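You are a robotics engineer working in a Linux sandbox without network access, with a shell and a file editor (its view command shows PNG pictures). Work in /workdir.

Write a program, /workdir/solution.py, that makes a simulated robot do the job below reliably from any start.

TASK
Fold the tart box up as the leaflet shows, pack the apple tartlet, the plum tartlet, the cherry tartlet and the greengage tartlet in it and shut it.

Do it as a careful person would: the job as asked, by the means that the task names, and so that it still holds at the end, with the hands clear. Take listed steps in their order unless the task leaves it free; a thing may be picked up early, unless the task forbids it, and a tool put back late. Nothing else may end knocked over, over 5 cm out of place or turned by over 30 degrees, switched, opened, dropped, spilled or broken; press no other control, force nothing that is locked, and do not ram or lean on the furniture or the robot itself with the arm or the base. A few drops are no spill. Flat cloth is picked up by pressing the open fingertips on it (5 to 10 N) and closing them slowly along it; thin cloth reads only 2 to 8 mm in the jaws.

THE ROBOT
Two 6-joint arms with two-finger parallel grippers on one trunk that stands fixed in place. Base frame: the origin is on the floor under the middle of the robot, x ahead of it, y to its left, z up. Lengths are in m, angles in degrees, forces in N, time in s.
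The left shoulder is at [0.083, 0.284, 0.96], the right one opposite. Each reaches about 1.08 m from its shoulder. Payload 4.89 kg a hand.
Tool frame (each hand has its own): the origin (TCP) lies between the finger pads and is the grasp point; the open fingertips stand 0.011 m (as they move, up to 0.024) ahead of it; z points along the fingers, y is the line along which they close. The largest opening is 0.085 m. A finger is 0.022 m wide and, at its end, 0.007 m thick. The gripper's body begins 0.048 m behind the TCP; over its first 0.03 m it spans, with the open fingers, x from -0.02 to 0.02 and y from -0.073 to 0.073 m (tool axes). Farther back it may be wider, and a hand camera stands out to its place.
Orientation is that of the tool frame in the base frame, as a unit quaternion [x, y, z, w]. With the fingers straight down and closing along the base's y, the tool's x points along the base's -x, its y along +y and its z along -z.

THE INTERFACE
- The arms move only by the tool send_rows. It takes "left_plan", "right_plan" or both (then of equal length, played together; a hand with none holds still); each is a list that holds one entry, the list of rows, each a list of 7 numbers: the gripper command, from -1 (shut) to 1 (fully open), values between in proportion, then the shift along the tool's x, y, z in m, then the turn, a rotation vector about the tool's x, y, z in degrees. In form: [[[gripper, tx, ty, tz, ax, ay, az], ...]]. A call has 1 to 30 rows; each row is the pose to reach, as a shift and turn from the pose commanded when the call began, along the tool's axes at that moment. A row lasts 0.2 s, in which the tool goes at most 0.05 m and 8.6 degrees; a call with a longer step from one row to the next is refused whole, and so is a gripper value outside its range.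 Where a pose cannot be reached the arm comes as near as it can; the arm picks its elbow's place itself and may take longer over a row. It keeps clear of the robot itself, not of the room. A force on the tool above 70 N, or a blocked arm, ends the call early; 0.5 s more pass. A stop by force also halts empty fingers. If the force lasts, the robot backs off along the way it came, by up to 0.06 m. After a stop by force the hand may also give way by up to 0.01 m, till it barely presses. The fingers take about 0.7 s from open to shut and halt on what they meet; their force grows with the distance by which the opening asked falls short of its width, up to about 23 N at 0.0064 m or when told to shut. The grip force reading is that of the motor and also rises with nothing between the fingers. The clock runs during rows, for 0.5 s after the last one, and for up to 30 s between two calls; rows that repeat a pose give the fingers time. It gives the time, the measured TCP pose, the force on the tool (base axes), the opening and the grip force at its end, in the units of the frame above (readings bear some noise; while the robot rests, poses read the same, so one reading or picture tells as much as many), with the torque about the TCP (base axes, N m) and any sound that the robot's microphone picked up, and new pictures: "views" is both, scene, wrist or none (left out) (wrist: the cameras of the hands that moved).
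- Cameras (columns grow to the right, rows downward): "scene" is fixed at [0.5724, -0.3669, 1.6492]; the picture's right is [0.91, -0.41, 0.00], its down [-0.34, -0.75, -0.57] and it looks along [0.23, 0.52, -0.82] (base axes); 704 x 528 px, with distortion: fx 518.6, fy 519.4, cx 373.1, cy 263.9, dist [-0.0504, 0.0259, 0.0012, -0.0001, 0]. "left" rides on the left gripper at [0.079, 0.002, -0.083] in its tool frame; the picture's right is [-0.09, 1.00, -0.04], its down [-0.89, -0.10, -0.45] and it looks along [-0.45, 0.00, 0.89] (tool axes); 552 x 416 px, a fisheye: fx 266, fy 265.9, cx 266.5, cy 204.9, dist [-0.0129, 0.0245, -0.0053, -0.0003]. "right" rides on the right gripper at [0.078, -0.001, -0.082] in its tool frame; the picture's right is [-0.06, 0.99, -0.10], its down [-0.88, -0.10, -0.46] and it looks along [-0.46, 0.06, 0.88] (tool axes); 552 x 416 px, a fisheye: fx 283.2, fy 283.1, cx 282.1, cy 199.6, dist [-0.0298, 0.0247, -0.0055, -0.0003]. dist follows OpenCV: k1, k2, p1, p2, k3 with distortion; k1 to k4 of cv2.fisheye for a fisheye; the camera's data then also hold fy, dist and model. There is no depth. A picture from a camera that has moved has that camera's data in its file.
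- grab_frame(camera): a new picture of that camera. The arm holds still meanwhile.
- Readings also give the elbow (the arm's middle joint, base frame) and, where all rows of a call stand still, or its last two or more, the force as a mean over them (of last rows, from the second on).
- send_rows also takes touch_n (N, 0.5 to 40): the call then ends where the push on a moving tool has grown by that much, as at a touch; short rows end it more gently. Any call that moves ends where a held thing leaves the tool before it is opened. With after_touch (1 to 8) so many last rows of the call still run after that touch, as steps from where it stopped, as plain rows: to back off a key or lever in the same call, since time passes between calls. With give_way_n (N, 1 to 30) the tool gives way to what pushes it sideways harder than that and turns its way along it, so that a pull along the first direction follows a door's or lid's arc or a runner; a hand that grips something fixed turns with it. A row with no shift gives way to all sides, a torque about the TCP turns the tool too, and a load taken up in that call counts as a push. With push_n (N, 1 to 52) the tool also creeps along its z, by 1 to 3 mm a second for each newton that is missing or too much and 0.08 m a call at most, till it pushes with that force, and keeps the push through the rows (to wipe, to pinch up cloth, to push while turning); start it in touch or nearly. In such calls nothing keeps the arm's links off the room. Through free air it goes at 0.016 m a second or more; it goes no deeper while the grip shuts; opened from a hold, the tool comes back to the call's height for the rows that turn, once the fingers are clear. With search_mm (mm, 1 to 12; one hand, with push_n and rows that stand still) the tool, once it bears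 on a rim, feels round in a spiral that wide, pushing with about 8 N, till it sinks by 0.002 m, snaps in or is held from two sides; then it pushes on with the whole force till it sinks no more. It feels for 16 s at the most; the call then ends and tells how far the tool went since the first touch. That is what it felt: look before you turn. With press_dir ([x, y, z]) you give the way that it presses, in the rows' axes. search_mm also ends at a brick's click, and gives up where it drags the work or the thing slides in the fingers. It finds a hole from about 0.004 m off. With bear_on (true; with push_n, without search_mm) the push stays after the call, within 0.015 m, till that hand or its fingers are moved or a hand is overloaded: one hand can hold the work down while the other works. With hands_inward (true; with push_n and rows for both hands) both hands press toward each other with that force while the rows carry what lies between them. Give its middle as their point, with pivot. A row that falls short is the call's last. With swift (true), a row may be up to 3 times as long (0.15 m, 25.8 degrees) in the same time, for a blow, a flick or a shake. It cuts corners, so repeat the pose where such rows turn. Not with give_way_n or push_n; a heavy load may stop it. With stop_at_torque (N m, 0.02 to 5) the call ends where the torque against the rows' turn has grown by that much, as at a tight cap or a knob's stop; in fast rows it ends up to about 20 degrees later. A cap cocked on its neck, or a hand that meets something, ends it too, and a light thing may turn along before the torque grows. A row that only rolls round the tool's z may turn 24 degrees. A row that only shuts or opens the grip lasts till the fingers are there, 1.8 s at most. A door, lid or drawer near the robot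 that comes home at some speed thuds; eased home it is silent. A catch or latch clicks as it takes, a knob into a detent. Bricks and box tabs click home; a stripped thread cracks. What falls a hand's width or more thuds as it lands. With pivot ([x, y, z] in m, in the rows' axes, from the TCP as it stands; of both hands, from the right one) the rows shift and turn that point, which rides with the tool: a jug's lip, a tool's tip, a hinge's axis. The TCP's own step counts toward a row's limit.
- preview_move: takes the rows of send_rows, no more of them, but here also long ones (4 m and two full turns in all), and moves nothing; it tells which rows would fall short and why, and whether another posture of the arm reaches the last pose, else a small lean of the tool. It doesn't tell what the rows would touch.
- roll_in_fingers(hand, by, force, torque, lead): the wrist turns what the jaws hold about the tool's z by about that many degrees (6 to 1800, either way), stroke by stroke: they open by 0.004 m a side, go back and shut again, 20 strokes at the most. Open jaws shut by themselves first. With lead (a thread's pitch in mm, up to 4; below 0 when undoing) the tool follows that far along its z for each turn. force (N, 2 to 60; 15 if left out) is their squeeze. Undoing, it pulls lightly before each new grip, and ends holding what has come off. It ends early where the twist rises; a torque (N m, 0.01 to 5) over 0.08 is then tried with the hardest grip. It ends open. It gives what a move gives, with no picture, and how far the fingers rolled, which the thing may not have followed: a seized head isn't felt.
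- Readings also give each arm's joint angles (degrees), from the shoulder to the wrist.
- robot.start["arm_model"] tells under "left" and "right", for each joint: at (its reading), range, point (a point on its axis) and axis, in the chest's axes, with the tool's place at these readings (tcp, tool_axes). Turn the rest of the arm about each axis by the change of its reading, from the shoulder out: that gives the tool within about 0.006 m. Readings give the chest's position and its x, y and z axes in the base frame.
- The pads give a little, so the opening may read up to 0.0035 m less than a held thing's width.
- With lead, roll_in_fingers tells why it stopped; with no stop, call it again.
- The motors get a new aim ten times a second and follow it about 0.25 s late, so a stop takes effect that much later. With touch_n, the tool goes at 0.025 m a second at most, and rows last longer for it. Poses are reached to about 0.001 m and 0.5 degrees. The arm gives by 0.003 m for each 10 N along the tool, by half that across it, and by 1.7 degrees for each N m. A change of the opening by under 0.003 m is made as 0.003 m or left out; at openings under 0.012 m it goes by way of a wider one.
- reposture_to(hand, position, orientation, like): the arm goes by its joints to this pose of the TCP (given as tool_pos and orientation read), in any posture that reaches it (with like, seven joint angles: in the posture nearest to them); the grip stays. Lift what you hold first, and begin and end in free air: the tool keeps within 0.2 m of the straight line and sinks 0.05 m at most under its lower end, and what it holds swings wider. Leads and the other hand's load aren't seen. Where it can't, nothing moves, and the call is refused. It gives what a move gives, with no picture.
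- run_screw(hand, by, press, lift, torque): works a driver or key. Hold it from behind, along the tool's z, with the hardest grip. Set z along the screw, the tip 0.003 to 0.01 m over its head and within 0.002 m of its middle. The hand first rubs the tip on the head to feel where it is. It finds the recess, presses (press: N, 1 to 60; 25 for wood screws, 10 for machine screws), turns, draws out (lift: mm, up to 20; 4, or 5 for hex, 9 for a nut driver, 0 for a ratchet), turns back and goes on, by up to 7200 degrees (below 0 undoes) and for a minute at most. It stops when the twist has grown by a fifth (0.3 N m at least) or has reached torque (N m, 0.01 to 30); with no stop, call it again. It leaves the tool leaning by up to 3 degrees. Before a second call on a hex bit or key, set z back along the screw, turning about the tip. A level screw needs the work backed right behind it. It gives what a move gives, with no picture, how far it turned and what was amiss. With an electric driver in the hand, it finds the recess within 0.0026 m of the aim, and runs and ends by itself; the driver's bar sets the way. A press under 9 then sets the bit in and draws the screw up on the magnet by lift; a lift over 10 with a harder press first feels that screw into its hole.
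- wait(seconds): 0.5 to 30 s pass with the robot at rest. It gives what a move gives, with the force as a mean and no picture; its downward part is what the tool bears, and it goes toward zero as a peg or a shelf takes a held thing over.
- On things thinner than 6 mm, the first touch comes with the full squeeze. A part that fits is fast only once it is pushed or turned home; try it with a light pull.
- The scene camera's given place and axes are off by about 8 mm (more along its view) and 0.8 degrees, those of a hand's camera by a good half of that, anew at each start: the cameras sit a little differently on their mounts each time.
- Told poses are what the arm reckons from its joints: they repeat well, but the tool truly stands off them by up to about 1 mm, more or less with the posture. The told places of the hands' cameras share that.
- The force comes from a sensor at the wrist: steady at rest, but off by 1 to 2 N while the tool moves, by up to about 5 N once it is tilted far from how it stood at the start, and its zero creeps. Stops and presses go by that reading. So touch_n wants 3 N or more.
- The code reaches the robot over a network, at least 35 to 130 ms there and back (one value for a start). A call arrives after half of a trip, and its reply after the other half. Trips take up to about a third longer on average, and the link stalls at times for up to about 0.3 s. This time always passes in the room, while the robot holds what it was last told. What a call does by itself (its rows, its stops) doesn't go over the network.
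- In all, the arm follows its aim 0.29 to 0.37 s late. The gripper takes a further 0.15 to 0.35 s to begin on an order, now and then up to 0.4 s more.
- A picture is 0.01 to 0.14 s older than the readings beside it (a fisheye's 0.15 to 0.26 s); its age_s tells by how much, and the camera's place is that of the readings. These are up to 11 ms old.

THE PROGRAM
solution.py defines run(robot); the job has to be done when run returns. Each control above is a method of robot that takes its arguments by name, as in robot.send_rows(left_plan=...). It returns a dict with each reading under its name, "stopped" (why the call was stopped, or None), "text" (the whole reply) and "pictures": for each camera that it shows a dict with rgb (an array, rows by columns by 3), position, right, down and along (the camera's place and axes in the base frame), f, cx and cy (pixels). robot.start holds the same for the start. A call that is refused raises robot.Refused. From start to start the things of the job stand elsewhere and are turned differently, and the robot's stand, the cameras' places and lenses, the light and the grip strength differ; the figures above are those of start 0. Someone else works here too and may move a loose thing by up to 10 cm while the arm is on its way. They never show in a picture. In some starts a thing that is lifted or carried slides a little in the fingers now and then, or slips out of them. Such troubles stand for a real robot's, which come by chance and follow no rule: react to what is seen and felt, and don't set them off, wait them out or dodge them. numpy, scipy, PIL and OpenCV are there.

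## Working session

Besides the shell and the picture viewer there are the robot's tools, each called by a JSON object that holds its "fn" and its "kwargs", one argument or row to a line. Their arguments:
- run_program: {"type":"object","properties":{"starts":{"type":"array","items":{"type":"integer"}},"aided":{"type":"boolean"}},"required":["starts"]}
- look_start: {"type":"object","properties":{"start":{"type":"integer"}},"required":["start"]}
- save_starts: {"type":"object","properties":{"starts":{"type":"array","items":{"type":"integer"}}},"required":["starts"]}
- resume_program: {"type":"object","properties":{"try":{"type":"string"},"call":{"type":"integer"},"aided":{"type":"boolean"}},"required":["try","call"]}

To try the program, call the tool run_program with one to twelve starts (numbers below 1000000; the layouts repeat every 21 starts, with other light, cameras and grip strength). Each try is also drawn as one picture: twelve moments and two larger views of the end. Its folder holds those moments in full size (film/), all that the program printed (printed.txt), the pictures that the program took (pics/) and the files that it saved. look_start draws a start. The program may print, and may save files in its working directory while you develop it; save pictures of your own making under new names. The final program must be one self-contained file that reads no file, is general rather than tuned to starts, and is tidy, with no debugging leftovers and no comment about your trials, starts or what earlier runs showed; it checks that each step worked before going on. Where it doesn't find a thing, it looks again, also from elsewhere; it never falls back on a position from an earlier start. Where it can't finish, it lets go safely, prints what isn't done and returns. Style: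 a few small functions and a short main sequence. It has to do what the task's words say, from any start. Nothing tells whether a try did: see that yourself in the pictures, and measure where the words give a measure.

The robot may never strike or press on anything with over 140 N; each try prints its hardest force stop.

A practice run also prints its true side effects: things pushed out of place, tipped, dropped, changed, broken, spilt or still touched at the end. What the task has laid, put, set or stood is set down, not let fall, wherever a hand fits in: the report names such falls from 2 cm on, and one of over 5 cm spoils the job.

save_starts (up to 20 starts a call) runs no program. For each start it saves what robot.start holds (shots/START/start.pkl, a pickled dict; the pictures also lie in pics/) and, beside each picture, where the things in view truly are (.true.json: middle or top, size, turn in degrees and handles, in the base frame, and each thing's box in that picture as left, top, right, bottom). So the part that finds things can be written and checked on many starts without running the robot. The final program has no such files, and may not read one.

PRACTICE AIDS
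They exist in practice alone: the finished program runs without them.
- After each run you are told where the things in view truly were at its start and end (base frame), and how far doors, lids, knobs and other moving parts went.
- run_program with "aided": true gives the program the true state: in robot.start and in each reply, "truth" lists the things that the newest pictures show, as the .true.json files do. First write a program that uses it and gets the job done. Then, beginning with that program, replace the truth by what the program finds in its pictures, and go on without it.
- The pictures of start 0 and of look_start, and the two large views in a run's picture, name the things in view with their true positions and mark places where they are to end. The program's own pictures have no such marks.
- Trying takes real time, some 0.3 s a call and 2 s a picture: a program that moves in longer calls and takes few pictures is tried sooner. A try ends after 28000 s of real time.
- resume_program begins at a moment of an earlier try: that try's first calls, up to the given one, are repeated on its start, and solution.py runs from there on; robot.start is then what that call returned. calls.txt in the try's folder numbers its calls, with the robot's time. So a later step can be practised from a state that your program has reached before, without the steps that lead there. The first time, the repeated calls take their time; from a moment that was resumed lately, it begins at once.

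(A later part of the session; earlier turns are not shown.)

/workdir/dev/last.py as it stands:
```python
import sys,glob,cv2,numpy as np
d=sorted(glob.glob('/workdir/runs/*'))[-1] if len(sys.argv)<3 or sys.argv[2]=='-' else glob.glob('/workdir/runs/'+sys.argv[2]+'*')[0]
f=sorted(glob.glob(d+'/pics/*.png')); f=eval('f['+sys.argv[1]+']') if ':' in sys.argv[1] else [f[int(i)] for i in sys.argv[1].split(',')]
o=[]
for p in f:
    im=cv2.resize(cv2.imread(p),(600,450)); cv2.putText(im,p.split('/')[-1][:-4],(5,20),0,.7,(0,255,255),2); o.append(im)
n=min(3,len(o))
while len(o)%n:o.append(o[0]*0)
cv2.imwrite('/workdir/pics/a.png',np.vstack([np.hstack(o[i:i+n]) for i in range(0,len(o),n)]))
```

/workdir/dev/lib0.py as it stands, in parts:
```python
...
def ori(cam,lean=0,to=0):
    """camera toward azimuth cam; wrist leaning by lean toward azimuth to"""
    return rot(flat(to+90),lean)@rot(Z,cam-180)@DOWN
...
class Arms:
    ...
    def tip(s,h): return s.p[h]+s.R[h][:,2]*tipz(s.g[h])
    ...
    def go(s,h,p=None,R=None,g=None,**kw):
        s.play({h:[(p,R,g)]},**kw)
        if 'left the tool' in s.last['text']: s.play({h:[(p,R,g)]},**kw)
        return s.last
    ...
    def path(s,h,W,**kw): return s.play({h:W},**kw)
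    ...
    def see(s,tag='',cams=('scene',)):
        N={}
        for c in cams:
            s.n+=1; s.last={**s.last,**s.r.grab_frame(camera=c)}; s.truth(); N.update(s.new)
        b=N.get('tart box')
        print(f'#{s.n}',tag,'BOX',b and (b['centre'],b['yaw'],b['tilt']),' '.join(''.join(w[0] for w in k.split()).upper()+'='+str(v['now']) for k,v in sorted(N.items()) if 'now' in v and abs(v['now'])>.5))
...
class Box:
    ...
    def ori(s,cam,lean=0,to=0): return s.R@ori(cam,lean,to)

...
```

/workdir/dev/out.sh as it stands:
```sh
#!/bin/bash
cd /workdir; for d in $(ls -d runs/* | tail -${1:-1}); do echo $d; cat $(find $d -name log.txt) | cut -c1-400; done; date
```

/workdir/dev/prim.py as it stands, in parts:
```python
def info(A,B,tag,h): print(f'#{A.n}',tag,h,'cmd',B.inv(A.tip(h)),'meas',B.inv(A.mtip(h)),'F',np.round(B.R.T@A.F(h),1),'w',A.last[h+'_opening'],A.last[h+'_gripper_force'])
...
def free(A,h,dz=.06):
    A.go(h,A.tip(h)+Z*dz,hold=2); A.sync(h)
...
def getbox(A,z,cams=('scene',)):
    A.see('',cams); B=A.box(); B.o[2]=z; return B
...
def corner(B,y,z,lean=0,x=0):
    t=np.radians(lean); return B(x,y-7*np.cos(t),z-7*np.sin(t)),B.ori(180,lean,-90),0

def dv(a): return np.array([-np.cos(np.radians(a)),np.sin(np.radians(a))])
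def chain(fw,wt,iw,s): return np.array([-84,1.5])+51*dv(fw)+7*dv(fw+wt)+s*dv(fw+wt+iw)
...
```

View /workdir/pics/a.png

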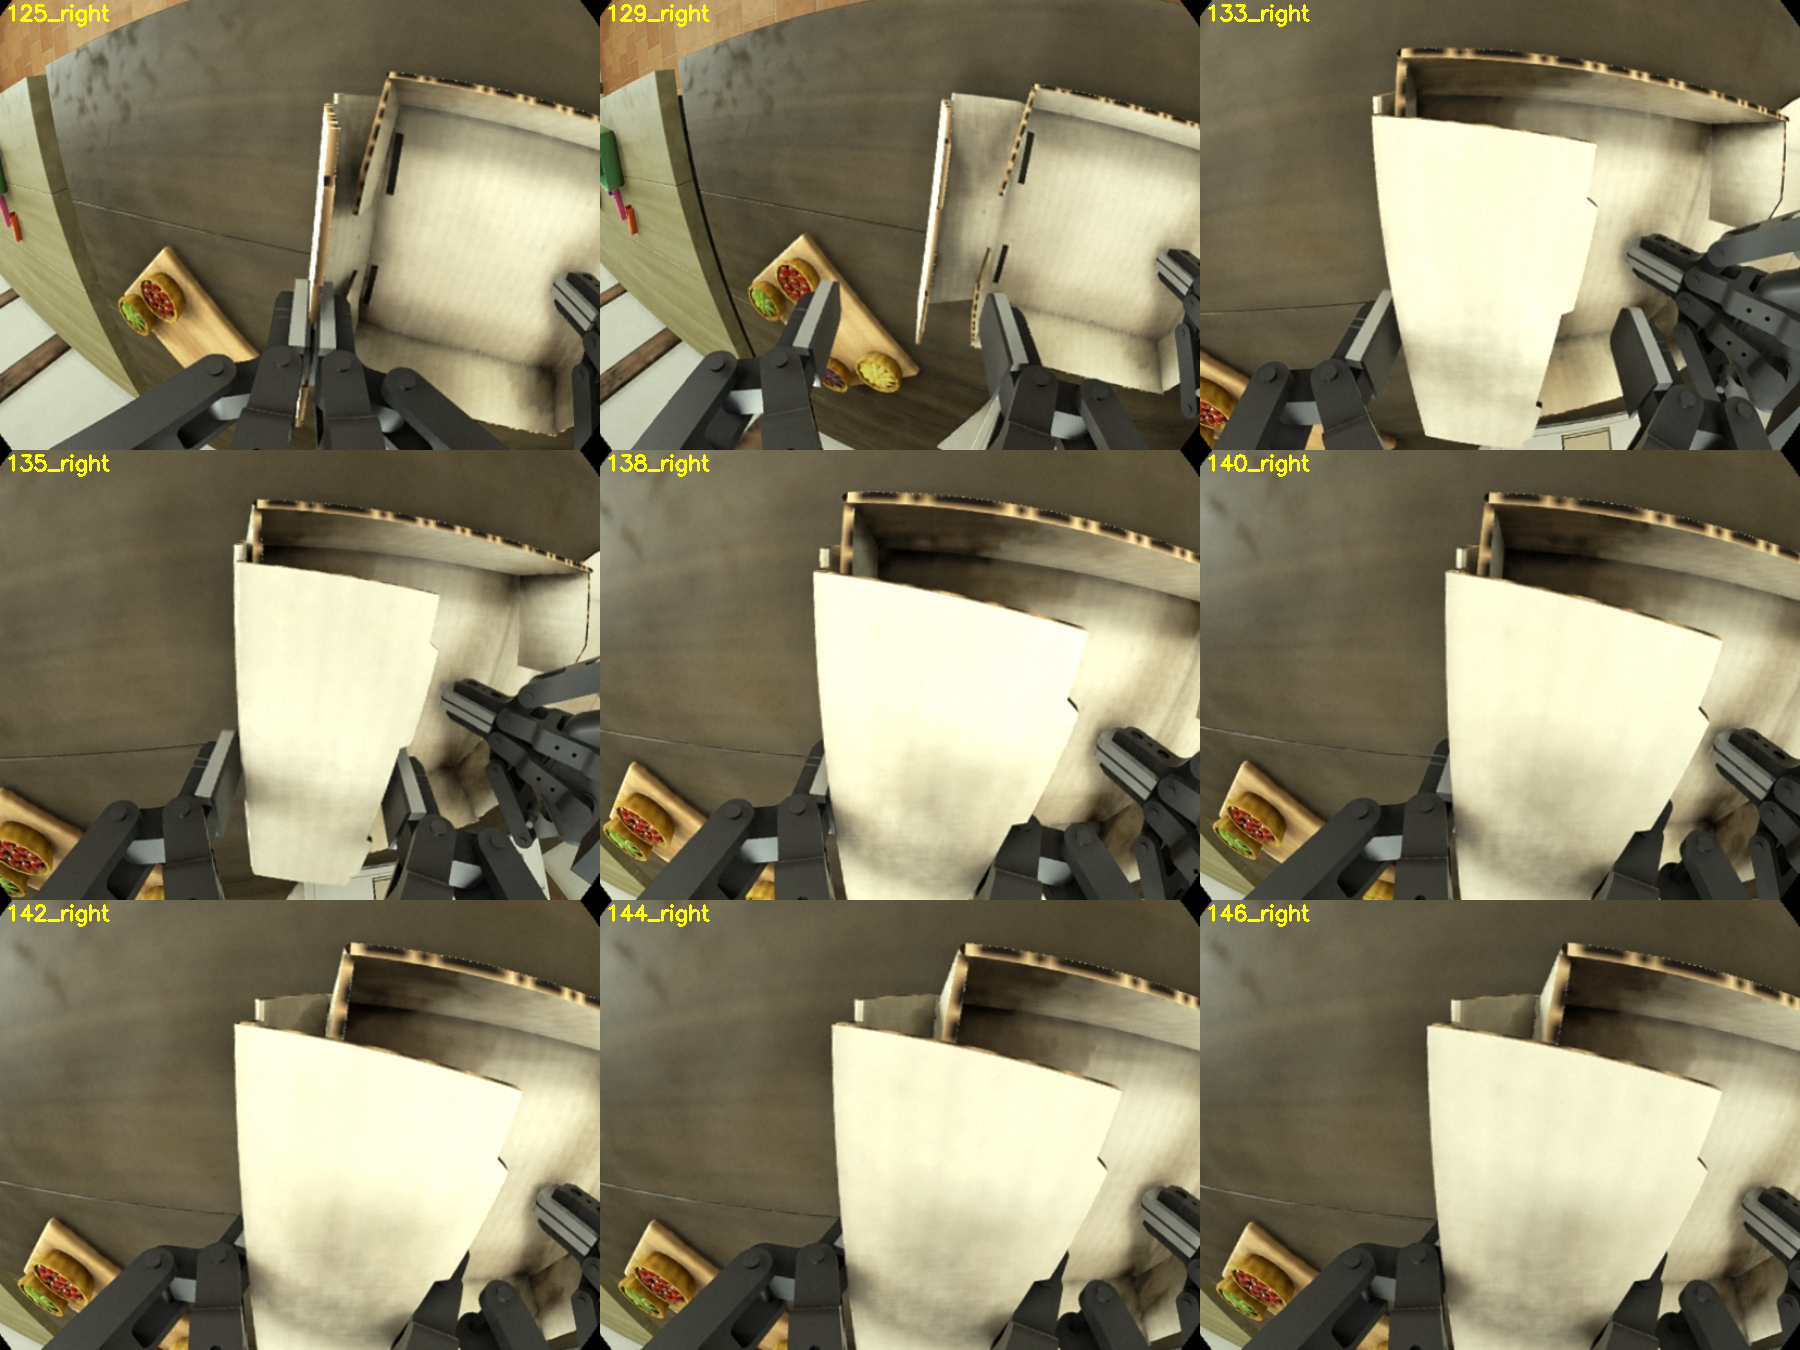

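```bash
cd /workdir; cat >> dev/prim.py <<'E'
def lcorner(B,y,z,lean=42,x=0):
    t=np.radians(lean); return B(x,y+7*np.cos(t),z-7*np.sin(t)),B.ori(180,lean,90),0
def roll2(A,B,dbg=True):
    free(A,L,.08)
    A.go(L,*lcorner(B,-20,90)); A.go(L,*lcorner(B,-55,80)); A.go(L,*lcorner(B,-55,62),step=.006); info(A,B,'take',L)
    A.go(Rr,A.tip(Rr)+B.R@[0,-.02,.03]); A.see('',(Rr,))
    A.path(Rr,[corner(B,-125,75,42),corner(B,-115,42,42)]); A.go(Rr,*corner(B,-85.5,42,42),step=.008); info(A,B,'back',Rr); A.see('',(Rr,))
    for y,z in((-59,50),(-60,42),(-64,29),(-70,20),(-76,14),(-80,12),(-84,10)):
        A.go(L,*lcorner(B,y,z),step=.004,hold=2); info(A,B,'roll',L); info(A,B,'    ',Rr); A.see('',(L,))
E
cat > dev/e10.py <<'E'
def run(robot):
    A=Arms(robot); z=.737; B=getbox(A,z); h=Rr
    A.go(h,*corner(B,-160,110,25,45)); A.go(h,*corner(B,-160,62,25,45))
    A.path(h,[corner(B,y,z,25,45) for y,z in((-125,62),(-90,75),(-62,76),(-48,66))],step=.01,hold=2); info(A,B,'r',h); A.see('',(h,))
    roll2(A,B)
E
cat dev/lib0.py dev/prim.py dev/e10.py > solution.py
```

```text
(no output)
```

{"fn": "resume_program", "kwargs": {
  "try": "022_start20",
  "call": 102,
  "aided": true
}}

```text
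start 20: the program ran to its end; ended at 220 s after 28 calls; force stops 0; side effects: tart box front is still touched; tart box inner is still touched; picture: runs/023_start20/film.png
truly, at the start (base frame, m): tart box middle [0.731, 0.065, 0.738], turned -4.0 degrees; apple tartlet middle [0.937, -0.122, 0.759], turned -64.0 degrees; tart box inside top [0.731, 0.067, 0.74], turned -4.0 degrees; plum tartlet middle [0.986, -0.196, 0.759], turned -150.0 degrees; cherry tartlet middle [0.833, -0.217, 0.759], turned 175.0 degrees; greengage tartlet middle [0.887, -0.286, 0.759], turned -118.0 degrees; tart box left back ear middle [0.634, 0.181, 0.738], turned to 0.0 degrees (shut 90.0, open 0.0); tart box left side middle [0.627, 0.072, 0.738], turned to -0.0 degrees (shut 90.0, open 0.0); tart box left lid wing middle [0.651, 0.289, 0.738], turned to 0.0 degrees (shut 90.0, open 0.0); tart box left front ear middle [0.619, -0.038, 0.738], turned to -0.0 degrees (shut 90.0, open 0.0); tart box back wall middle [0.738, 0.175, 0.738], turned to -0.0 degrees (shut 90.0, open 0.0); tart box lid middle [0.745, 0.279, 0.738], turned to 0.0 degrees (shut 90.0, open 0.0); tart box front wall middle [0.724, -0.044, 0.738], turned to -0.0 degrees (shut 90.0, open 0.0); pastry board middle [0.908, -0.204, 0.743], turned 130.0 degrees; tart box inner wall middle [0.72, -0.102, 0.738], turned to 0.0 degrees (shut 90.0, open 0.0); tart box wall top middle [0.722, -0.073, 0.738], turned to -0.0 degrees (shut 90.0, open 0.0)
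truly, at the end (base frame, m): tart box middle [0.739, 0.102, 0.739], turned -5.0 degrees; apple tartlet middle [0.937, -0.122, 0.759], turned -64.0 degrees; tart box inside top [0.739, 0.104, 0.74], turned -5.0 degrees; plum tartlet middle [0.986, -0.196, 0.759], turned -150.0 degrees; cherry tartlet middle [0.833, -0.217, 0.759], turned 175.0 degrees; greengage tartlet middle [0.887, -0.286, 0.759], turned -118.0 degrees; tart box front wall middle [0.73, -0.007, 0.74], turned to 3.8 degrees (shut 90.0, open 0.0); tart box inner wall middle [0.728, -0.026, 0.765], turned to 105.6 degrees (shut 90.0, open 0.0); tart box wall top middle [0.727, -0.036, 0.743], turned to 11.3 degrees (shut 90.0, open 0.0); tart box right front ear middle [0.788, 0.012, 0.77], turned to 81.8 degrees (shut 90.0, open 0.0); tart box left front ear middle [0.676, 0.023, 0.77], turned to 82.4 degrees (shut 90.0, open 0.0); tart box right side middle [0.824, 0.095, 0.764], turned to 76.4 degrees (shut 90.0, open 0.0); tart box left side middle [0.655, 0.109, 0.764], turned to 77.0 degrees (shut 90.0, open 0.0); tart box left back ear middle [0.69, 0.19, 0.77], turned to 84.4 degrees (shut 90.0, open 0.0); tart box right back ear middle [0.804, 0.182, 0.77], turned to 81.3 degrees (shut 90.0, open 0.0); tart box back wall middle [0.749, 0.211, 0.739], turned to -0.3 degrees (shut 90.0, open 0.0)
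truly, parts that move: tart box left back ear turns from 90 (shut) to 0 (open) degrees: 0 at the start, 0 to 84.5 on the way, 84.4 at the end; tart box left side turns from 90 (shut) to 0 (open) degrees: -0 at the start, -0 to 77.4 on the way, 77 at the end; tart box left lid wing turns from 90 (shut) to 0 (open) degrees: 0 at the start, 0 to 0 on the way, 0 at the end; tart box left front ear turns from 90 (shut) to 0 (open) degrees: -0 at the start, -0 to 83.9 on the way, 82.4 at the end; tart box back wall turns from 90 (shut) to 0 (open) degrees: -0 at the start, -0.3 to -0 on the way, -0.3 at the end; tart box lid turns from 90 (shut) to 0 (open) degrees: 0 at the start, 0 to 0 on the way, 0 at the end; tart box front wall turns from 90 (shut) to 0 (open) degrees: -0 at the start, -0 to 70.2 on the way, 3.8 at the end; tart box inner wall turns from 90 (shut) to 0 (open) degrees: 0 at the start, 0 to 105.6 on the way, 105.6 at the end
```

```bash
cd /workdir; bash dev/out.sh 1 | sed 's/[LR]BE=[0-9.]* //g'; python3 dev/last.py "-9,-8,-6,-4,-3,-1"
```

```text
runs/023_start20
#1  BOX ([0.736, 0.065, 0.738], -5.0, 0) FW=34.1 IW=66.7 LFE=82.5 LS=77.0 RFE=81.9 RS=76.4 WT=8.5
#4 r right cmd [ 45.  -54.3  63. ] meas [ 45.2 -53.6  63.2] F [1.8 0.1 0.4] w 0.0 56.7
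#5  BOX ([0.736, 0.065, 0.738], -5.0, 0) FW=34.2 IW=81.7 LFE=82.5 LS=77.0 RFE=81.9 RS=76.4 WT=8.9
#9 take left cmd [ -0.  -49.8  57.3] meas [ -0.2 -50.   57.4] F [ 0.7 -0.5 -1.4] w 0.0 55.4
#11  BOX ([0.736, 0.065, 0.738], -5.0, 0) FW=34.2 IW=81.7 LFE=82.5 LS=77.0 RFE=81.9 RS=76.4 WT=8.9
#13 back right cmd [  0.  -90.7  37.3] meas [ -0.1 -89.8  37.2] F [ 2.5 -0.3  1. ] w 0.0 57.3
#14  BOX ([0.739, 0.103, 0.739], -5.0, 0) FW=21.3 IW=101.4 LFE=82.4 LS=77.0 RFE=81.8 RS=76.4 WT=10.4
#15 roll left cmd [ -0.  -53.8  45.3] meas [  0.1 -54.   45.3] F [ 1.1 -0.7 -1.5] w 0.0 55.0
#15      right cmd [  0.  -90.7  37.3] meas [ -0.1 -89.9  37.2] F [1.9 0.1 0.8] w 0.0 56.6
#16  BOX ([0.739, 0.103, 0.739], -5.0, 0) FW=21.2 IW=101.3 LFE=82.4 LS=77.0 RFE=81.8 RS=76.4 WT=10.4
#17 roll left cmd [ -0.  -54.8  37.3] meas [  0.5 -55.2  37.7] F [ 0.9 -1.1 -1.5] w 0.0 55.3
#17      right cmd [  0.  -90.7  37.3] meas [ -0.1 -89.9  37.2] F [2.3 0.1 0.5] w 0.0 56.6
#18  BOX ([0.739, 0.103, 0.739], -5.0, 0) FW=21.2 IW=101.2 LFE=82.4 LS=77.0 RFE=81.8 RS=76.4 WT=10.4
#19 roll left cmd [ -0.  -58.8  24.3] meas [  0.4 -58.7  24.4] F [ 0.9 -0.7 -1.9] w 0.0 55.0
#19      right cmd [  0.  -90.7  37.3] meas [ -0.1 -89.9  37.3] F [2.2 0.3 1. ] w 0.0 57.3
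#20  BOX ([0.739, 0.103, 0.739], -5.0, 0) FW=21.3 IW=101.0 LFE=82.4 LS=77.0 RFE=81.8 RS=76.4 WT=10.4
#21 roll left cmd [ -0.  -64.8  15.3] meas [ -0.1 -65.4  15.1] F [ 0.9 -0.5 -1.5] w 0.0 55.5
#21      right cmd [  0.  -90.7  37.3] meas [ -0.1 -89.9  37.3] F [ 2.4 -0.   0.7] w 0.0 57.4
#22  BOX ([0.739, 0.103, 0.739], -5.0, 0) FW=21.3 IW=101.0 LFE=82.4 LS=77.0 RFE=81.8 RS=76.4 WT=10.4
#23 roll left cmd [  0.  -70.8   9.3] meas [  0.3 -69.5  11.2] F [0.6 3.  1.5] w 0.0 55.5
#23      right cmd [  0.  -90.7  37.3] meas [ -0.1 -90.   37.1] F [ 2.5 -0.6 -0.3] w 0.0 57.2
#24  BOX ([0.739, 0.102, 0.739], -5.0, 0) FW=17.7 IW=101.5 LFE=82.4 LS=77.0 RFE=81.8 RS=76.4 WT=10.9
#25 roll left cmd [  0.  -74.8   7.3] meas [  1.2 -74.    9.2] F [0.4 1.9 1.8] w 0.0 55.1
#25      right cmd [  0.  -90.7  37.3] meas [ -0.1 -89.9  37.1] F [ 2.3 -0.5  0.1] w 0.0 57.2
#26  BOX ([0.739, 0.102, 0.739], -5.0, 0) FW=10.3 IW=103.4 LFE=82.4 LS=77.0 RFE=81.8 RS=76.4 WT=11.3
#27 roll left cmd [  0.  -78.8   5.3] meas [  0.6 -78.4   7.1] F [1.8 1.7 1.4] w 0.0 55.3
#27      right cmd [  0.  -90.7  37.3] meas [ -0.1 -89.9  37. ] F [ 2.3 -0.5  0. ] w 0.0 56.8
#28  BOX ([0.739, 0.102, 0.739], -5.0, 0) FW=3.8 IW=105.6 LFE=82.4 LS=77.0 RFE=81.8 RS=76.4 WT=11.3
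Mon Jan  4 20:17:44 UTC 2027
```

View /workdir/pics/a.png

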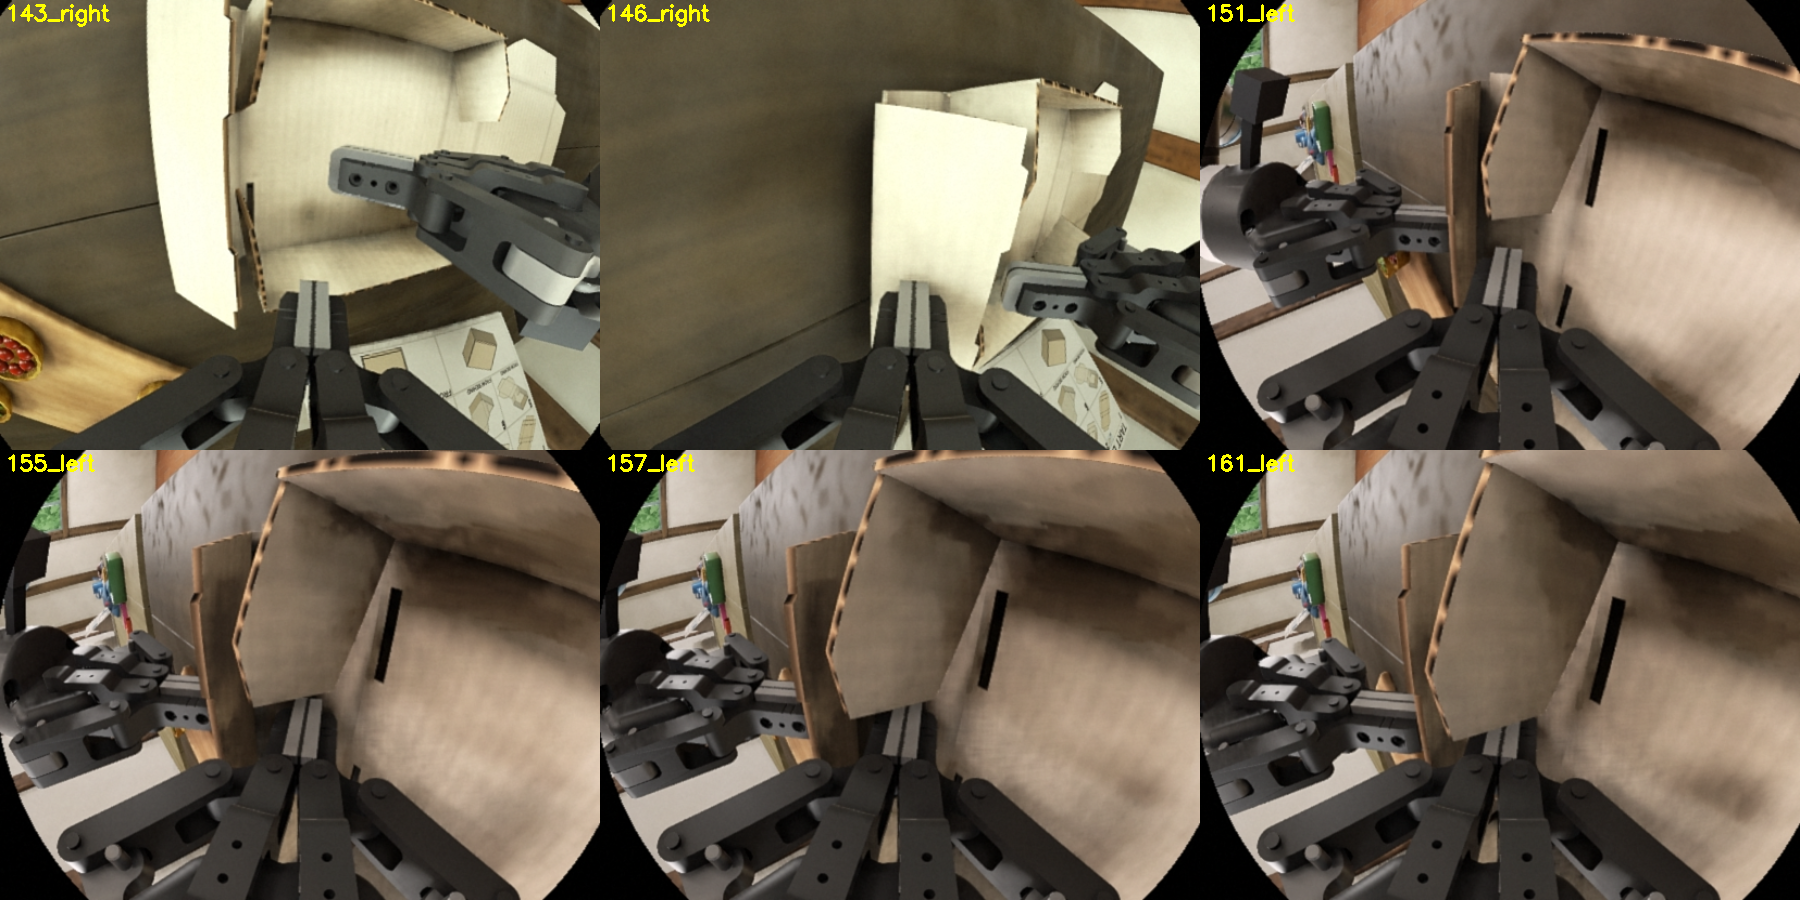

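```bash
cd /workdir; cat >> dev/prim.py <<'E'
def onwall(B,fw,wt,iw,s,lean,x=0):
    """closed tip pressing the inner wall's outer face, its front corner over s"""
    a=fw+wt+iw; n=dv(a-90); p=chain(fw,wt,iw,s)+n*(1.5+14*max(0,np.sin(np.radians(a+lean-180))))
    return corner(B,*p,lean,x)
E
cat > dev/e10.py <<'E'
def run(robot):
    A=Arms(robot); z=.737; B=getbox(A,z); h=Rr
    A.go(h,*corner(B,-160,110,15,45)); A.go(h,*corner(B,-150,62,15,45))
    A.path(h,[onwall(B,f,8,i,30,15,45) for f,i in((34,60),(45,70),(60,74),(75,76),(88,76),(88,88))],step=.01,hold=2); info(A,B,'r',h); A.see('',(h,))
    roll2(A,B)
E
cat dev/lib0.py dev/prim.py dev/e10.py > solution.py
```

```text
(no output)
```

{"fn": "resume_program", "kwargs": {
  "try": "022_start20",
  "call": 102,
  "aided": true
}}

```text
start 20: the program ran to its end; ended at 221 s after 28 calls; force stops 0; side effects: tart box front is still touched; tart box inner is still touched; picture: runs/024_start20/film.png
truly, at the start (base frame, m): tart box middle [0.731, 0.065, 0.738], turned -4.0 degrees; apple tartlet middle [0.937, -0.122, 0.759], turned -64.0 degrees; tart box inside top [0.731, 0.067, 0.74], turned -4.0 degrees; plum tartlet middle [0.986, -0.196, 0.759], turned -150.0 degrees; cherry tartlet middle [0.833, -0.217, 0.759], turned 175.0 degrees; greengage tartlet middle [0.887, -0.286, 0.759], turned -118.0 degrees; tart box left back ear middle [0.634, 0.181, 0.738], turned to 0.0 degrees (shut 90.0, open 0.0); tart box left side middle [0.627, 0.072, 0.738], turned to -0.0 degrees (shut 90.0, open 0.0); tart box left lid wing middle [0.651, 0.289, 0.738], turned to 0.0 degrees (shut 90.0, open 0.0); tart box left front ear middle [0.619, -0.038, 0.738], turned to -0.0 degrees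 (shut 90.0, open 0.0); tart box back wall middle [0.738, 0.175, 0.738], turned to -0.0 degrees (shut 90.0, open 0.0); tart box lid middle [0.745, 0.279, 0.738], turned to 0.0 degrees (shut 90.0, open 0.0); tart box front wall middle [0.724, -0.044, 0.738], turned to -0.0 degrees (shut 90.0, open 0.0); pastry board middle [0.908, -0.204, 0.743], turned 130.0 degrees; tart box inner wall middle [0.72, -0.102, 0.738], turned to 0.0 degrees (shut 90.0, open 0.0); tart box wall top middle [0.722, -0.073, 0.738], turned to -0.0 degrees (shut 90.0, open 0.0)
truly, at the end (base frame, m): tart box middle [0.739, 0.101, 0.739], turned -5.0 degrees; apple tartlet middle [0.937, -0.122, 0.759], turned -64.0 degrees; tart box inside top [0.739, 0.103, 0.74], turned -5.0 degrees; plum tartlet middle [0.986, -0.196, 0.759], turned -150.0 degrees; cherry tartlet middle [0.833, -0.217, 0.759], turned 175.0 degrees; greengage tartlet middle [0.887, -0.286, 0.759], turned -118.0 degrees; tart box front wall middle [0.73, -0.008, 0.741], turned to 6.2 degrees (shut 90.0, open 0.0); tart box inner wall middle [0.729, -0.026, 0.767], turned to 105.6 degrees (shut 90.0, open 0.0); tart box wall top middle [0.728, -0.036, 0.745], turned to 11.5 degrees (shut 90.0, open 0.0); tart box right front ear middle [0.789, 0.012, 0.77], turned to 81.8 degrees (shut 90.0, open 0.0); tart box left front ear middle [0.676, 0.022, 0.77], turned to 82.4 degrees (shut 90.0, open 0.0); tart box right side middle [0.824, 0.094, 0.764], turned to 76.4 degrees (shut 90.0, open 0.0); tart box left side middle [0.655, 0.108, 0.764], turned to 77.0 degrees (shut 90.0, open 0.0); tart box left back ear middle [0.689, 0.189, 0.77], turned to 84.4 degrees (shut 90.0, open 0.0); tart box right back ear middle [0.804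, 0.181, 0.771], turned to 81.3 degrees (shut 90.0, open 0.0); tart box back wall middle [0.748, 0.211, 0.739], turned to -0.4 degrees (shut 90.0, open 0.0)
truly, parts that move: tart box left back ear turns from 90 (shut) to 0 (open) degrees: 0 at the start, 0 to 84.5 on the way, 84.4 at the end; tart box left side turns from 90 (shut) to 0 (open) degrees: -0 at the start, -0 to 77 on the way, 77 at the end; tart box left lid wing turns from 90 (shut) to 0 (open) degrees: 0 at the start, 0 to 0 on the way, 0 at the end; tart box left front ear turns from 90 (shut) to 0 (open) degrees: -0 at the start, -0 to 82.5 on the way, 82.4 at the end; tart box back wall turns from 90 (shut) to 0 (open) degrees: -0 at the start, -0.4 to -0 on the way, -0.4 at the end; tart box lid turns from 90 (shut) to 0 (open) degrees: 0 at the start, 0 to 0 on the way, 0 at the end; tart box front wall turns from 90 (shut) to 0 (open) degrees: -0 at the start, -0 to 34.2 on the way, 6.2 at the end; tart box inner wall turns from 90 (shut) to 0 (open) degrees: 0 at the start, 0 to 105.6 on the way, 105.6 at the end
```

```bash
cd /workdir; bash dev/out.sh 1 | sed 's/[LR]BE=[0-9.]* //g'; python3 dev/last.py "-9,-6,-1"
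```

```text
runs/024_start20
#1  BOX ([0.736, 0.065, 0.738], -5.0, 0) FW=34.1 IW=66.7 LFE=82.5 LS=77.0 RFE=81.9 RS=76.4 WT=8.5
#4 r right cmd [ 45.  -61.5  61.6] meas [ 45.8 -61.1  61.7] F [1.3 0.1 0. ] w 0.0 56.9
#5  BOX ([0.736, 0.065, 0.738], -5.0, 0) FW=34.2 IW=81.7 LFE=82.5 LS=77.0 RFE=81.9 RS=76.4 WT=8.8
#9 take left cmd [ -0.  -49.8  57.3] meas [ -0.  -49.1  57.9] F [ 0.9 -0.2 -1.1] w 0.0 54.9
#11  BOX ([0.736, 0.065, 0.739], -5.0, 0) FW=34.2 IW=81.7 LFE=82.5 LS=77.0 RFE=81.9 RS=76.4 WT=8.8
#13 back right cmd [  0.  -90.7  37.3] meas [  0.6 -89.1  37.7] F [ 1.9 -0.4  0.5] w 0.0 56.0
#14  BOX ([0.739, 0.102, 0.739], -5.0, 0) FW=22.6 IW=102.4 LFE=82.4 LS=77.0 RFE=81.8 RS=76.4 WT=10.7
#15 roll left cmd [ -0.  -53.8  45.3] meas [ -0.  -53.   45.4] F [ 1.5 -1.3 -1.3] w 0.0 55.1
#15      right cmd [  0.  -90.7  37.3] meas [  0.7 -89.1  37.9] F [ 1.7 -0.2  1. ] w 0.0 56.4
#16  BOX ([0.739, 0.102, 0.739], -5.0, 0) FW=22.6 IW=101.9 LFE=82.4 LS=77.0 RFE=81.8 RS=76.4 WT=10.7
#17 roll left cmd [ -0.  -54.8  37.3] meas [  0.4 -53.9  37.9] F [ 1.1 -1.  -1.4] w 0.0 55.4
#17      right cmd [  0.  -90.7  37.3] meas [  0.7 -89.1  37.9] F [ 2.1 -0.1  1. ] w 0.0 56.7
#18  BOX ([0.739, 0.102, 0.739], -5.0, 0) FW=22.6 IW=101.9 LFE=82.4 LS=77.0 RFE=81.8 RS=76.4 WT=10.7
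#19 roll left cmd [ -0.  -58.8  24.3] meas [  0.5 -58.6  24.7] F [ 1.4 -0.8 -1.9] w 0.0 54.6
#19      right cmd [  0.  -90.7  37.3] meas [  0.7 -89.2  37.9] F [ 1.8 -0.2  0.7] w 0.0 57.3
#20  BOX ([0.739, 0.102, 0.739], -5.0, 0) FW=22.6 IW=101.6 LFE=82.4 LS=77.0 RFE=81.8 RS=76.4 WT=10.7
#21 roll left cmd [ -0.  -64.8  15.3] meas [  0.2 -63.8  15.6] F [ 1.4 -0.7 -1. ] w 0.0 54.7
#21      right cmd [  0.  -90.7  37.3] meas [  0.7 -89.2  37.9] F [ 2.2 -0.1  1. ] w 0.0 56.7
#22  BOX ([0.739, 0.102, 0.739], -5.0, 0) FW=22.6 IW=101.6 LFE=82.4 LS=77.0 RFE=81.8 RS=76.4 WT=10.7
#23 roll left cmd [  0.  -70.8   9.3] meas [  0.2 -68.9  11.2] F [0.9 3.1 1.3] w 0.0 54.4
#23      right cmd [  0.  -90.7  37.3] meas [  0.7 -89.3  37.7] F [ 2.5 -1.1  0.2] w 0.0 56.8
#24  BOX ([0.739, 0.102, 0.739], -5.0, 0) FW=18.8 IW=102.2 LFE=82.4 LS=77.0 RFE=81.8 RS=76.4 WT=10.9
#25 roll left cmd [  0.  -74.8   7.3] meas [  1.3 -72.9   9.9] F [0.3 2.5 1.6] w 0.0 55.5
#25      right cmd [  0.  -90.7  37.3] meas [  0.7 -89.3  37.7] F [ 2.3 -0.6 -0.1] w 0.0 56.3
#26  BOX ([0.739, 0.102, 0.739], -5.0, 0) FW=12.8 IW=103.7 LFE=82.4 LS=77.0 RFE=81.8 RS=76.4 WT=11.2
#27 roll left cmd [  0.  -78.8   5.3] meas [  1.  -77.    7.6] F [1.1 2.  1.1] w 0.0 54.9
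#27      right cmd [  0.  -90.7  37.3] meas [  0.7 -89.3  37.7] F [ 2.3 -0.7 -0.4] w 0.0 56.9
#28  BOX ([0.739, 0.101, 0.739], -5.0, 0) FW=6.2 IW=105.6 LFE=82.4 LS=77.0 RFE=81.8 RS=76.4 WT=11.5
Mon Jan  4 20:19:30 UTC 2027
```

View /workdir/pics/a.png

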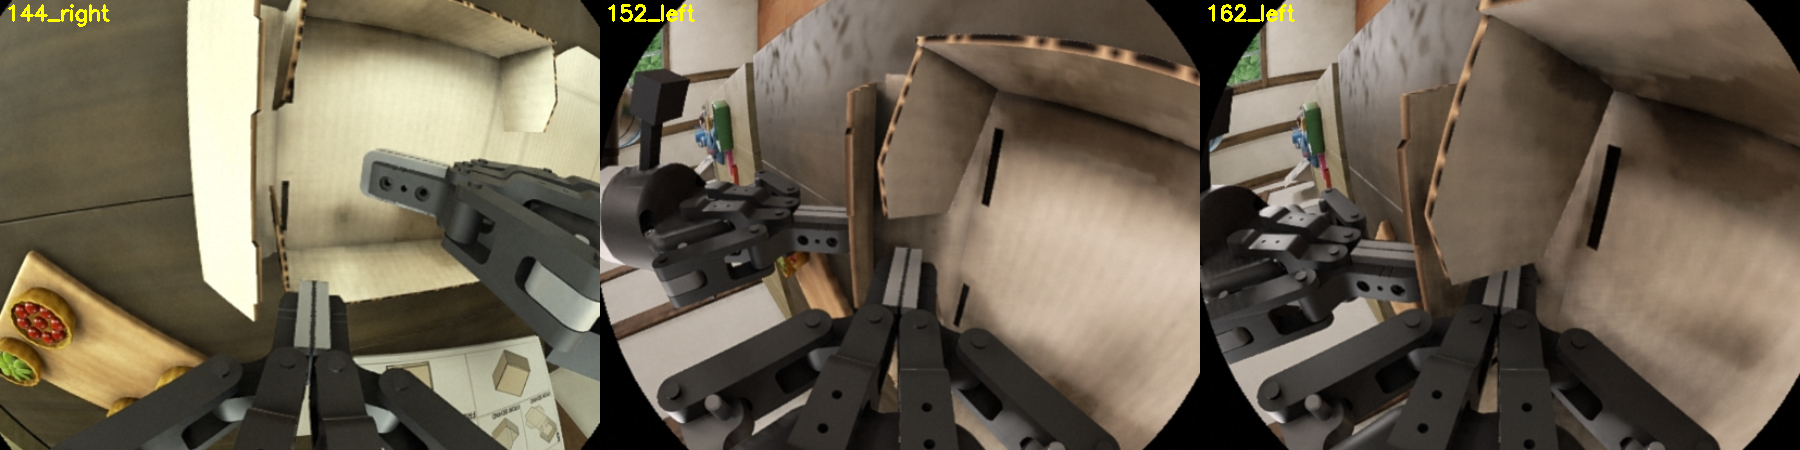

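```bash
cd /workdir; cat > dev/e10.py <<'E'
def run(robot):
    A=Arms(robot); z=.737; B=getbox(A,z); h=Rr
    wt=A.T['wall top']['now']>15
    A.go(h,*corner(B,-150,120,15,45)); A.go(h,*corner(B,-140,72,15,45))
    K=((58,27,10),(75,35,18),(87,45,22),(87,65,25),(87,80,25)) if wt else ((48,2,20),(65,4,40),(85,6,60),(88,7,76),(88,7,92))
    A.path(h,[onwall(B,*k,30,15,45) for k in K],step=.01,hold=2); info(A,B,'r',h); A.see('',(h,))
    roll2(A,B)
E
sed -i "s/info(A,B,'    ',Rr); //" dev/prim.py
cat dev/lib0.py dev/prim.py dev/e10.py > solution.py
```

```text
(no output)
```

{"fn": "resume_program", "kwargs": {
  "try": "021_start20",
  "call": 90,
  "aided": true
}}

```text
start 20: the program crashed; ended at 201 s after 21 calls; force stops 1, the hardest at 79 N; side effects: tart box inner is still touched; picture: runs/025_start20/film.png
truly, at the start (base frame, m): tart box middle [0.731, 0.065, 0.738], turned -4.0 degrees; apple tartlet middle [0.937, -0.122, 0.759], turned -64.0 degrees; tart box inside top [0.731, 0.067, 0.74], turned -4.0 degrees; plum tartlet middle [0.986, -0.196, 0.759], turned -150.0 degrees; cherry tartlet middle [0.833, -0.217, 0.759], turned 175.0 degrees; greengage tartlet middle [0.887, -0.286, 0.759], turned -118.0 degrees; tart box left back ear middle [0.634, 0.181, 0.738], turned to 0.0 degrees (shut 90.0, open 0.0); tart box left side middle [0.627, 0.072, 0.738], turned to -0.0 degrees (shut 90.0, open 0.0); tart box left lid wing middle [0.651, 0.289, 0.738], turned to 0.0 degrees (shut 90.0, open 0.0); tart box left front ear middle [0.619, -0.038, 0.738], turned to -0.0 degrees (shut 90.0, open 0.0); tart box back wall middle [0.738, 0.175, 0.738], turned to -0.0 degrees (shut 90.0, open 0.0); tart box lid middle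 [0.745, 0.279, 0.738], turned to 0.0 degrees (shut 90.0, open 0.0); tart box front wall middle [0.724, -0.044, 0.738], turned to -0.0 degrees (shut 90.0, open 0.0); pastry board middle [0.908, -0.204, 0.743], turned 130.0 degrees; tart box inner wall middle [0.72, -0.102, 0.738], turned to 0.0 degrees (shut 90.0, open 0.0); tart box wall top middle [0.722, -0.073, 0.738], turned to -0.0 degrees (shut 90.0, open 0.0)
truly, at the end (base frame, m): tart box middle [0.737, 0.066, 0.738], turned -5.0 degrees; apple tartlet middle [0.937, -0.122, 0.759], turned -64.0 degrees; tart box inside top [0.737, 0.067, 0.74], turned -5.0 degrees; plum tartlet middle [0.986, -0.196, 0.759], turned -150.0 degrees; cherry tartlet middle [0.833, -0.217, 0.759], turned 175.0 degrees; greengage tartlet middle [0.887, -0.286, 0.759], turned -118.0 degrees; tart box wall top middle [0.73, -0.016, 0.792], turned to 38.5 degrees (shut 90.0, open 0.0); tart box inner wall middle [0.732, 0.01, 0.788], turned to 67.1 degrees (shut 90.0, open 0.0); tart box front wall middle [0.73, -0.018, 0.764], turned to 89.9 degrees (shut 90.0, open 0.0); tart box left front ear middle [0.678, -0.001, 0.766], turned to 109.2 degrees (shut 90.0, open 0.0); tart box right side middle [0.817, 0.059, 0.764], turned to 86.8 degrees (shut 90.0, open 0.0); tart box left side middle [0.656, 0.072, 0.764], turned to 86.8 degrees (shut 90.0, open 0.0); tart box left back ear middle [0.692, 0.153, 0.766], turned to 84.5 degrees (shut 90.0, open 0.0); tart box right back ear middle [0.796, 0.146, 0.766], turned to 81.4 degrees (shut 90.0, open 0.0); tart box back wall middle [0.746, 0.175, 0.739], turned to 0.0 degrees (shut 90.0, open 0.0); pastry board middle [0.908, -0.204, 0.743], turned 130.0 degrees
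truly, parts that move: tart box left back ear turns from 90 (shut) to 0 (open) degrees: 0 at the start, 0 to 84.5 on the way, 84.5 at the end; tart box left side turns from 90 (shut) to 0 (open) degrees: -0 at the start, -0 to 86.8 on the way, 86.8 at the end; tart box left lid wing turns from 90 (shut) to 0 (open) degrees: 0 at the start, 0 to 0 on the way, 0 at the end; tart box left front ear turns from 90 (shut) to 0 (open) degrees: -0 at the start, -0 to 150.4 on the way, 109.2 at the end; tart box back wall turns from 90 (shut) to 0 (open) degrees: -0 at the start, -0 to -0 on the way, 0 at the end; tart box lid turns from 90 (shut) to 0 (open) degrees: 0 at the start, 0 to 0 on the way, -0 at the end; tart box front wall turns from 90 (shut) to 0 (open) degrees: -0 at the start, -0 to 102.5 on the way, 89.9 at the end; tart box inner wall turns from 90 (shut) to 0 (open) degrees: 0 at the start, 0 to 69.7 on the way, 67.1 at the end
Traceback (most recent call last):
  File "solution.py", line 189, in run
    roll2(A,B)
    ~~~~~^^^^^
  File "solution.py", line 178, in roll2
    A.go(L,*lcorner(B,y,z),step=.004,hold=2); info(A,B,'roll',L); A.see('',(L,))
    ~~~~^^^^^^^^^^^^^^^^^^^^^^^^^^^^^^^^^^^^
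  File "solution.py", line 59, in go
    s.play({h:[(p,R,g)]},**kw)
    ~~~~~~^^^^^^^^^^^^^^^^^^^^
  File "solution.py", line 53, in play
    if 'passed its limit' in s.last['text']: raise RuntimeError('force stop')
                                             ^^^^^^^^^^^^^^^^^^^^^^^^^^^^^^^^
RuntimeError: force stop
```

{"fn": "resume_program", "kwargs": {
  "try": "018_start20",
  "call": 82,
  "aided": true
}}

```text
start 20: the program ran to its end; ended at 203 s after 28 calls; force stops 0; side effects: tart box front is still touched; tart box inner is still touched; picture: runs/026_start20/film.png
truly, at the start (base frame, m): tart box middle [0.731, 0.065, 0.738], turned -4.0 degrees; apple tartlet middle [0.937, -0.122, 0.759], turned -64.0 degrees; tart box inside top [0.731, 0.067, 0.74], turned -4.0 degrees; plum tartlet middle [0.986, -0.196, 0.759], turned -150.0 degrees; cherry tartlet middle [0.833, -0.217, 0.759], turned 175.0 degrees; greengage tartlet middle [0.887, -0.286, 0.759], turned -118.0 degrees; tart box left back ear middle [0.634, 0.181, 0.738], turned to 0.0 degrees (shut 90.0, open 0.0); tart box left side middle [0.627, 0.072, 0.738], turned to -0.0 degrees (shut 90.0, open 0.0); tart box left lid wing middle [0.651, 0.289, 0.738], turned to 0.0 degrees (shut 90.0, open 0.0); tart box left front ear middle [0.619, -0.038, 0.738], turned to -0.0 degrees (shut 90.0, open 0.0); tart box back wall middle [0.738, 0.175, 0.738], turned to -0.0 degrees (shut 90.0, open 0.0); tart box lid middle [0.745, 0.279, 0.738], turned to 0.0 degrees (shut 90.0, open 0.0); tart box front wall middle [0.724, -0.044, 0.738], turned to -0.0 degrees (shut 90.0, open 0.0); pastry board middle [0.908, -0.204, 0.743], turned 130.0 degrees; tart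 box inner wall middle [0.72, -0.102, 0.738], turned to 0.0 degrees (shut 90.0, open 0.0); tart box wall top middle [0.722, -0.073, 0.738], turned to -0.0 degrees (shut 90.0, open 0.0)
truly, at the end (base frame, m): tart box middle [0.736, 0.062, 0.738], turned -5.0 degrees; apple tartlet middle [0.937, -0.122, 0.759], turned -64.0 degrees; tart box inside top [0.736, 0.064, 0.74], turned -5.0 degrees; plum tartlet middle [0.986, -0.196, 0.759], turned -150.0 degrees; cherry tartlet middle [0.833, -0.217, 0.759], turned 175.0 degrees; greengage tartlet middle [0.887, -0.286, 0.759], turned -118.0 degrees; tart box inner wall middle [0.73, -0.015, 0.768], turned to 120.0 degrees (shut 90.0, open 0.0); tart box wall top middle [0.73, -0.018, 0.791], turned to 59.3 degrees (shut 90.0, open 0.0); tart box front wall middle [0.729, -0.021, 0.764], turned to 90.5 degrees (shut 90.0, open 0.0); tart box left front ear middle [0.679, -0.014, 0.765], turned to 90.0 degrees (shut 90.0, open 0.0); tart box right side middle [0.816, 0.056, 0.764], turned to 87.7 degrees (shut 90.0, open 0.0); tart box left side middle [0.657, 0.069, 0.764], turned to 87.7 degrees (shut 90.0, open 0.0); tart box left back ear middle [0.692, 0.15, 0.765], turned to 84.4 degrees (shut 90.0, open 0.0); tart box right back ear middle [0.795, 0.143, 0.765], turned to 81.4 degrees (shut 90.0, open 0.0); tart box back wall middle [0.745, 0.172, 0.738], turned to 0.0 degrees (shut 90.0, open 0.0); pastry board middle [0.908, -0.204, 0.743], turned 130.0 degrees
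truly, parts that move: tart box left back ear turns from 90 (shut) to 0 (open) degrees: 0 at the start, 0 to 84.5 on the way, 84.4 at the end; tart box left side turns from 90 (shut) to 0 (open) degrees: -0 at the start, -0 to 87.7 on the way, 87.7 at the end; tart box left lid wing turns from 90 (shut) to 0 (open) degrees: 0 at the start, 0 to 0 on the way, 0 at the end; tart box left front ear turns from 90 (shut) to 0 (open) degrees: -0 at the start, -0 to 102.6 on the way, 90 at the end; tart box back wall turns from 90 (shut) to 0 (open) degrees: -0 at the start, -0 to 0.1 on the way, 0 at the end; tart box lid turns from 90 (shut) to 0 (open) degrees: 0 at the start, 0 to 0 on the way, -0 at the end; tart box front wall turns from 90 (shut) to 0 (open) degrees: -0 at the start, -0 to 93.1 on the way, 90.5 at the end; tart box inner wall turns from 90 (shut) to 0 (open) degrees: 0 at the start, -1.5 to 120.5 on the way, 120 at the end
```

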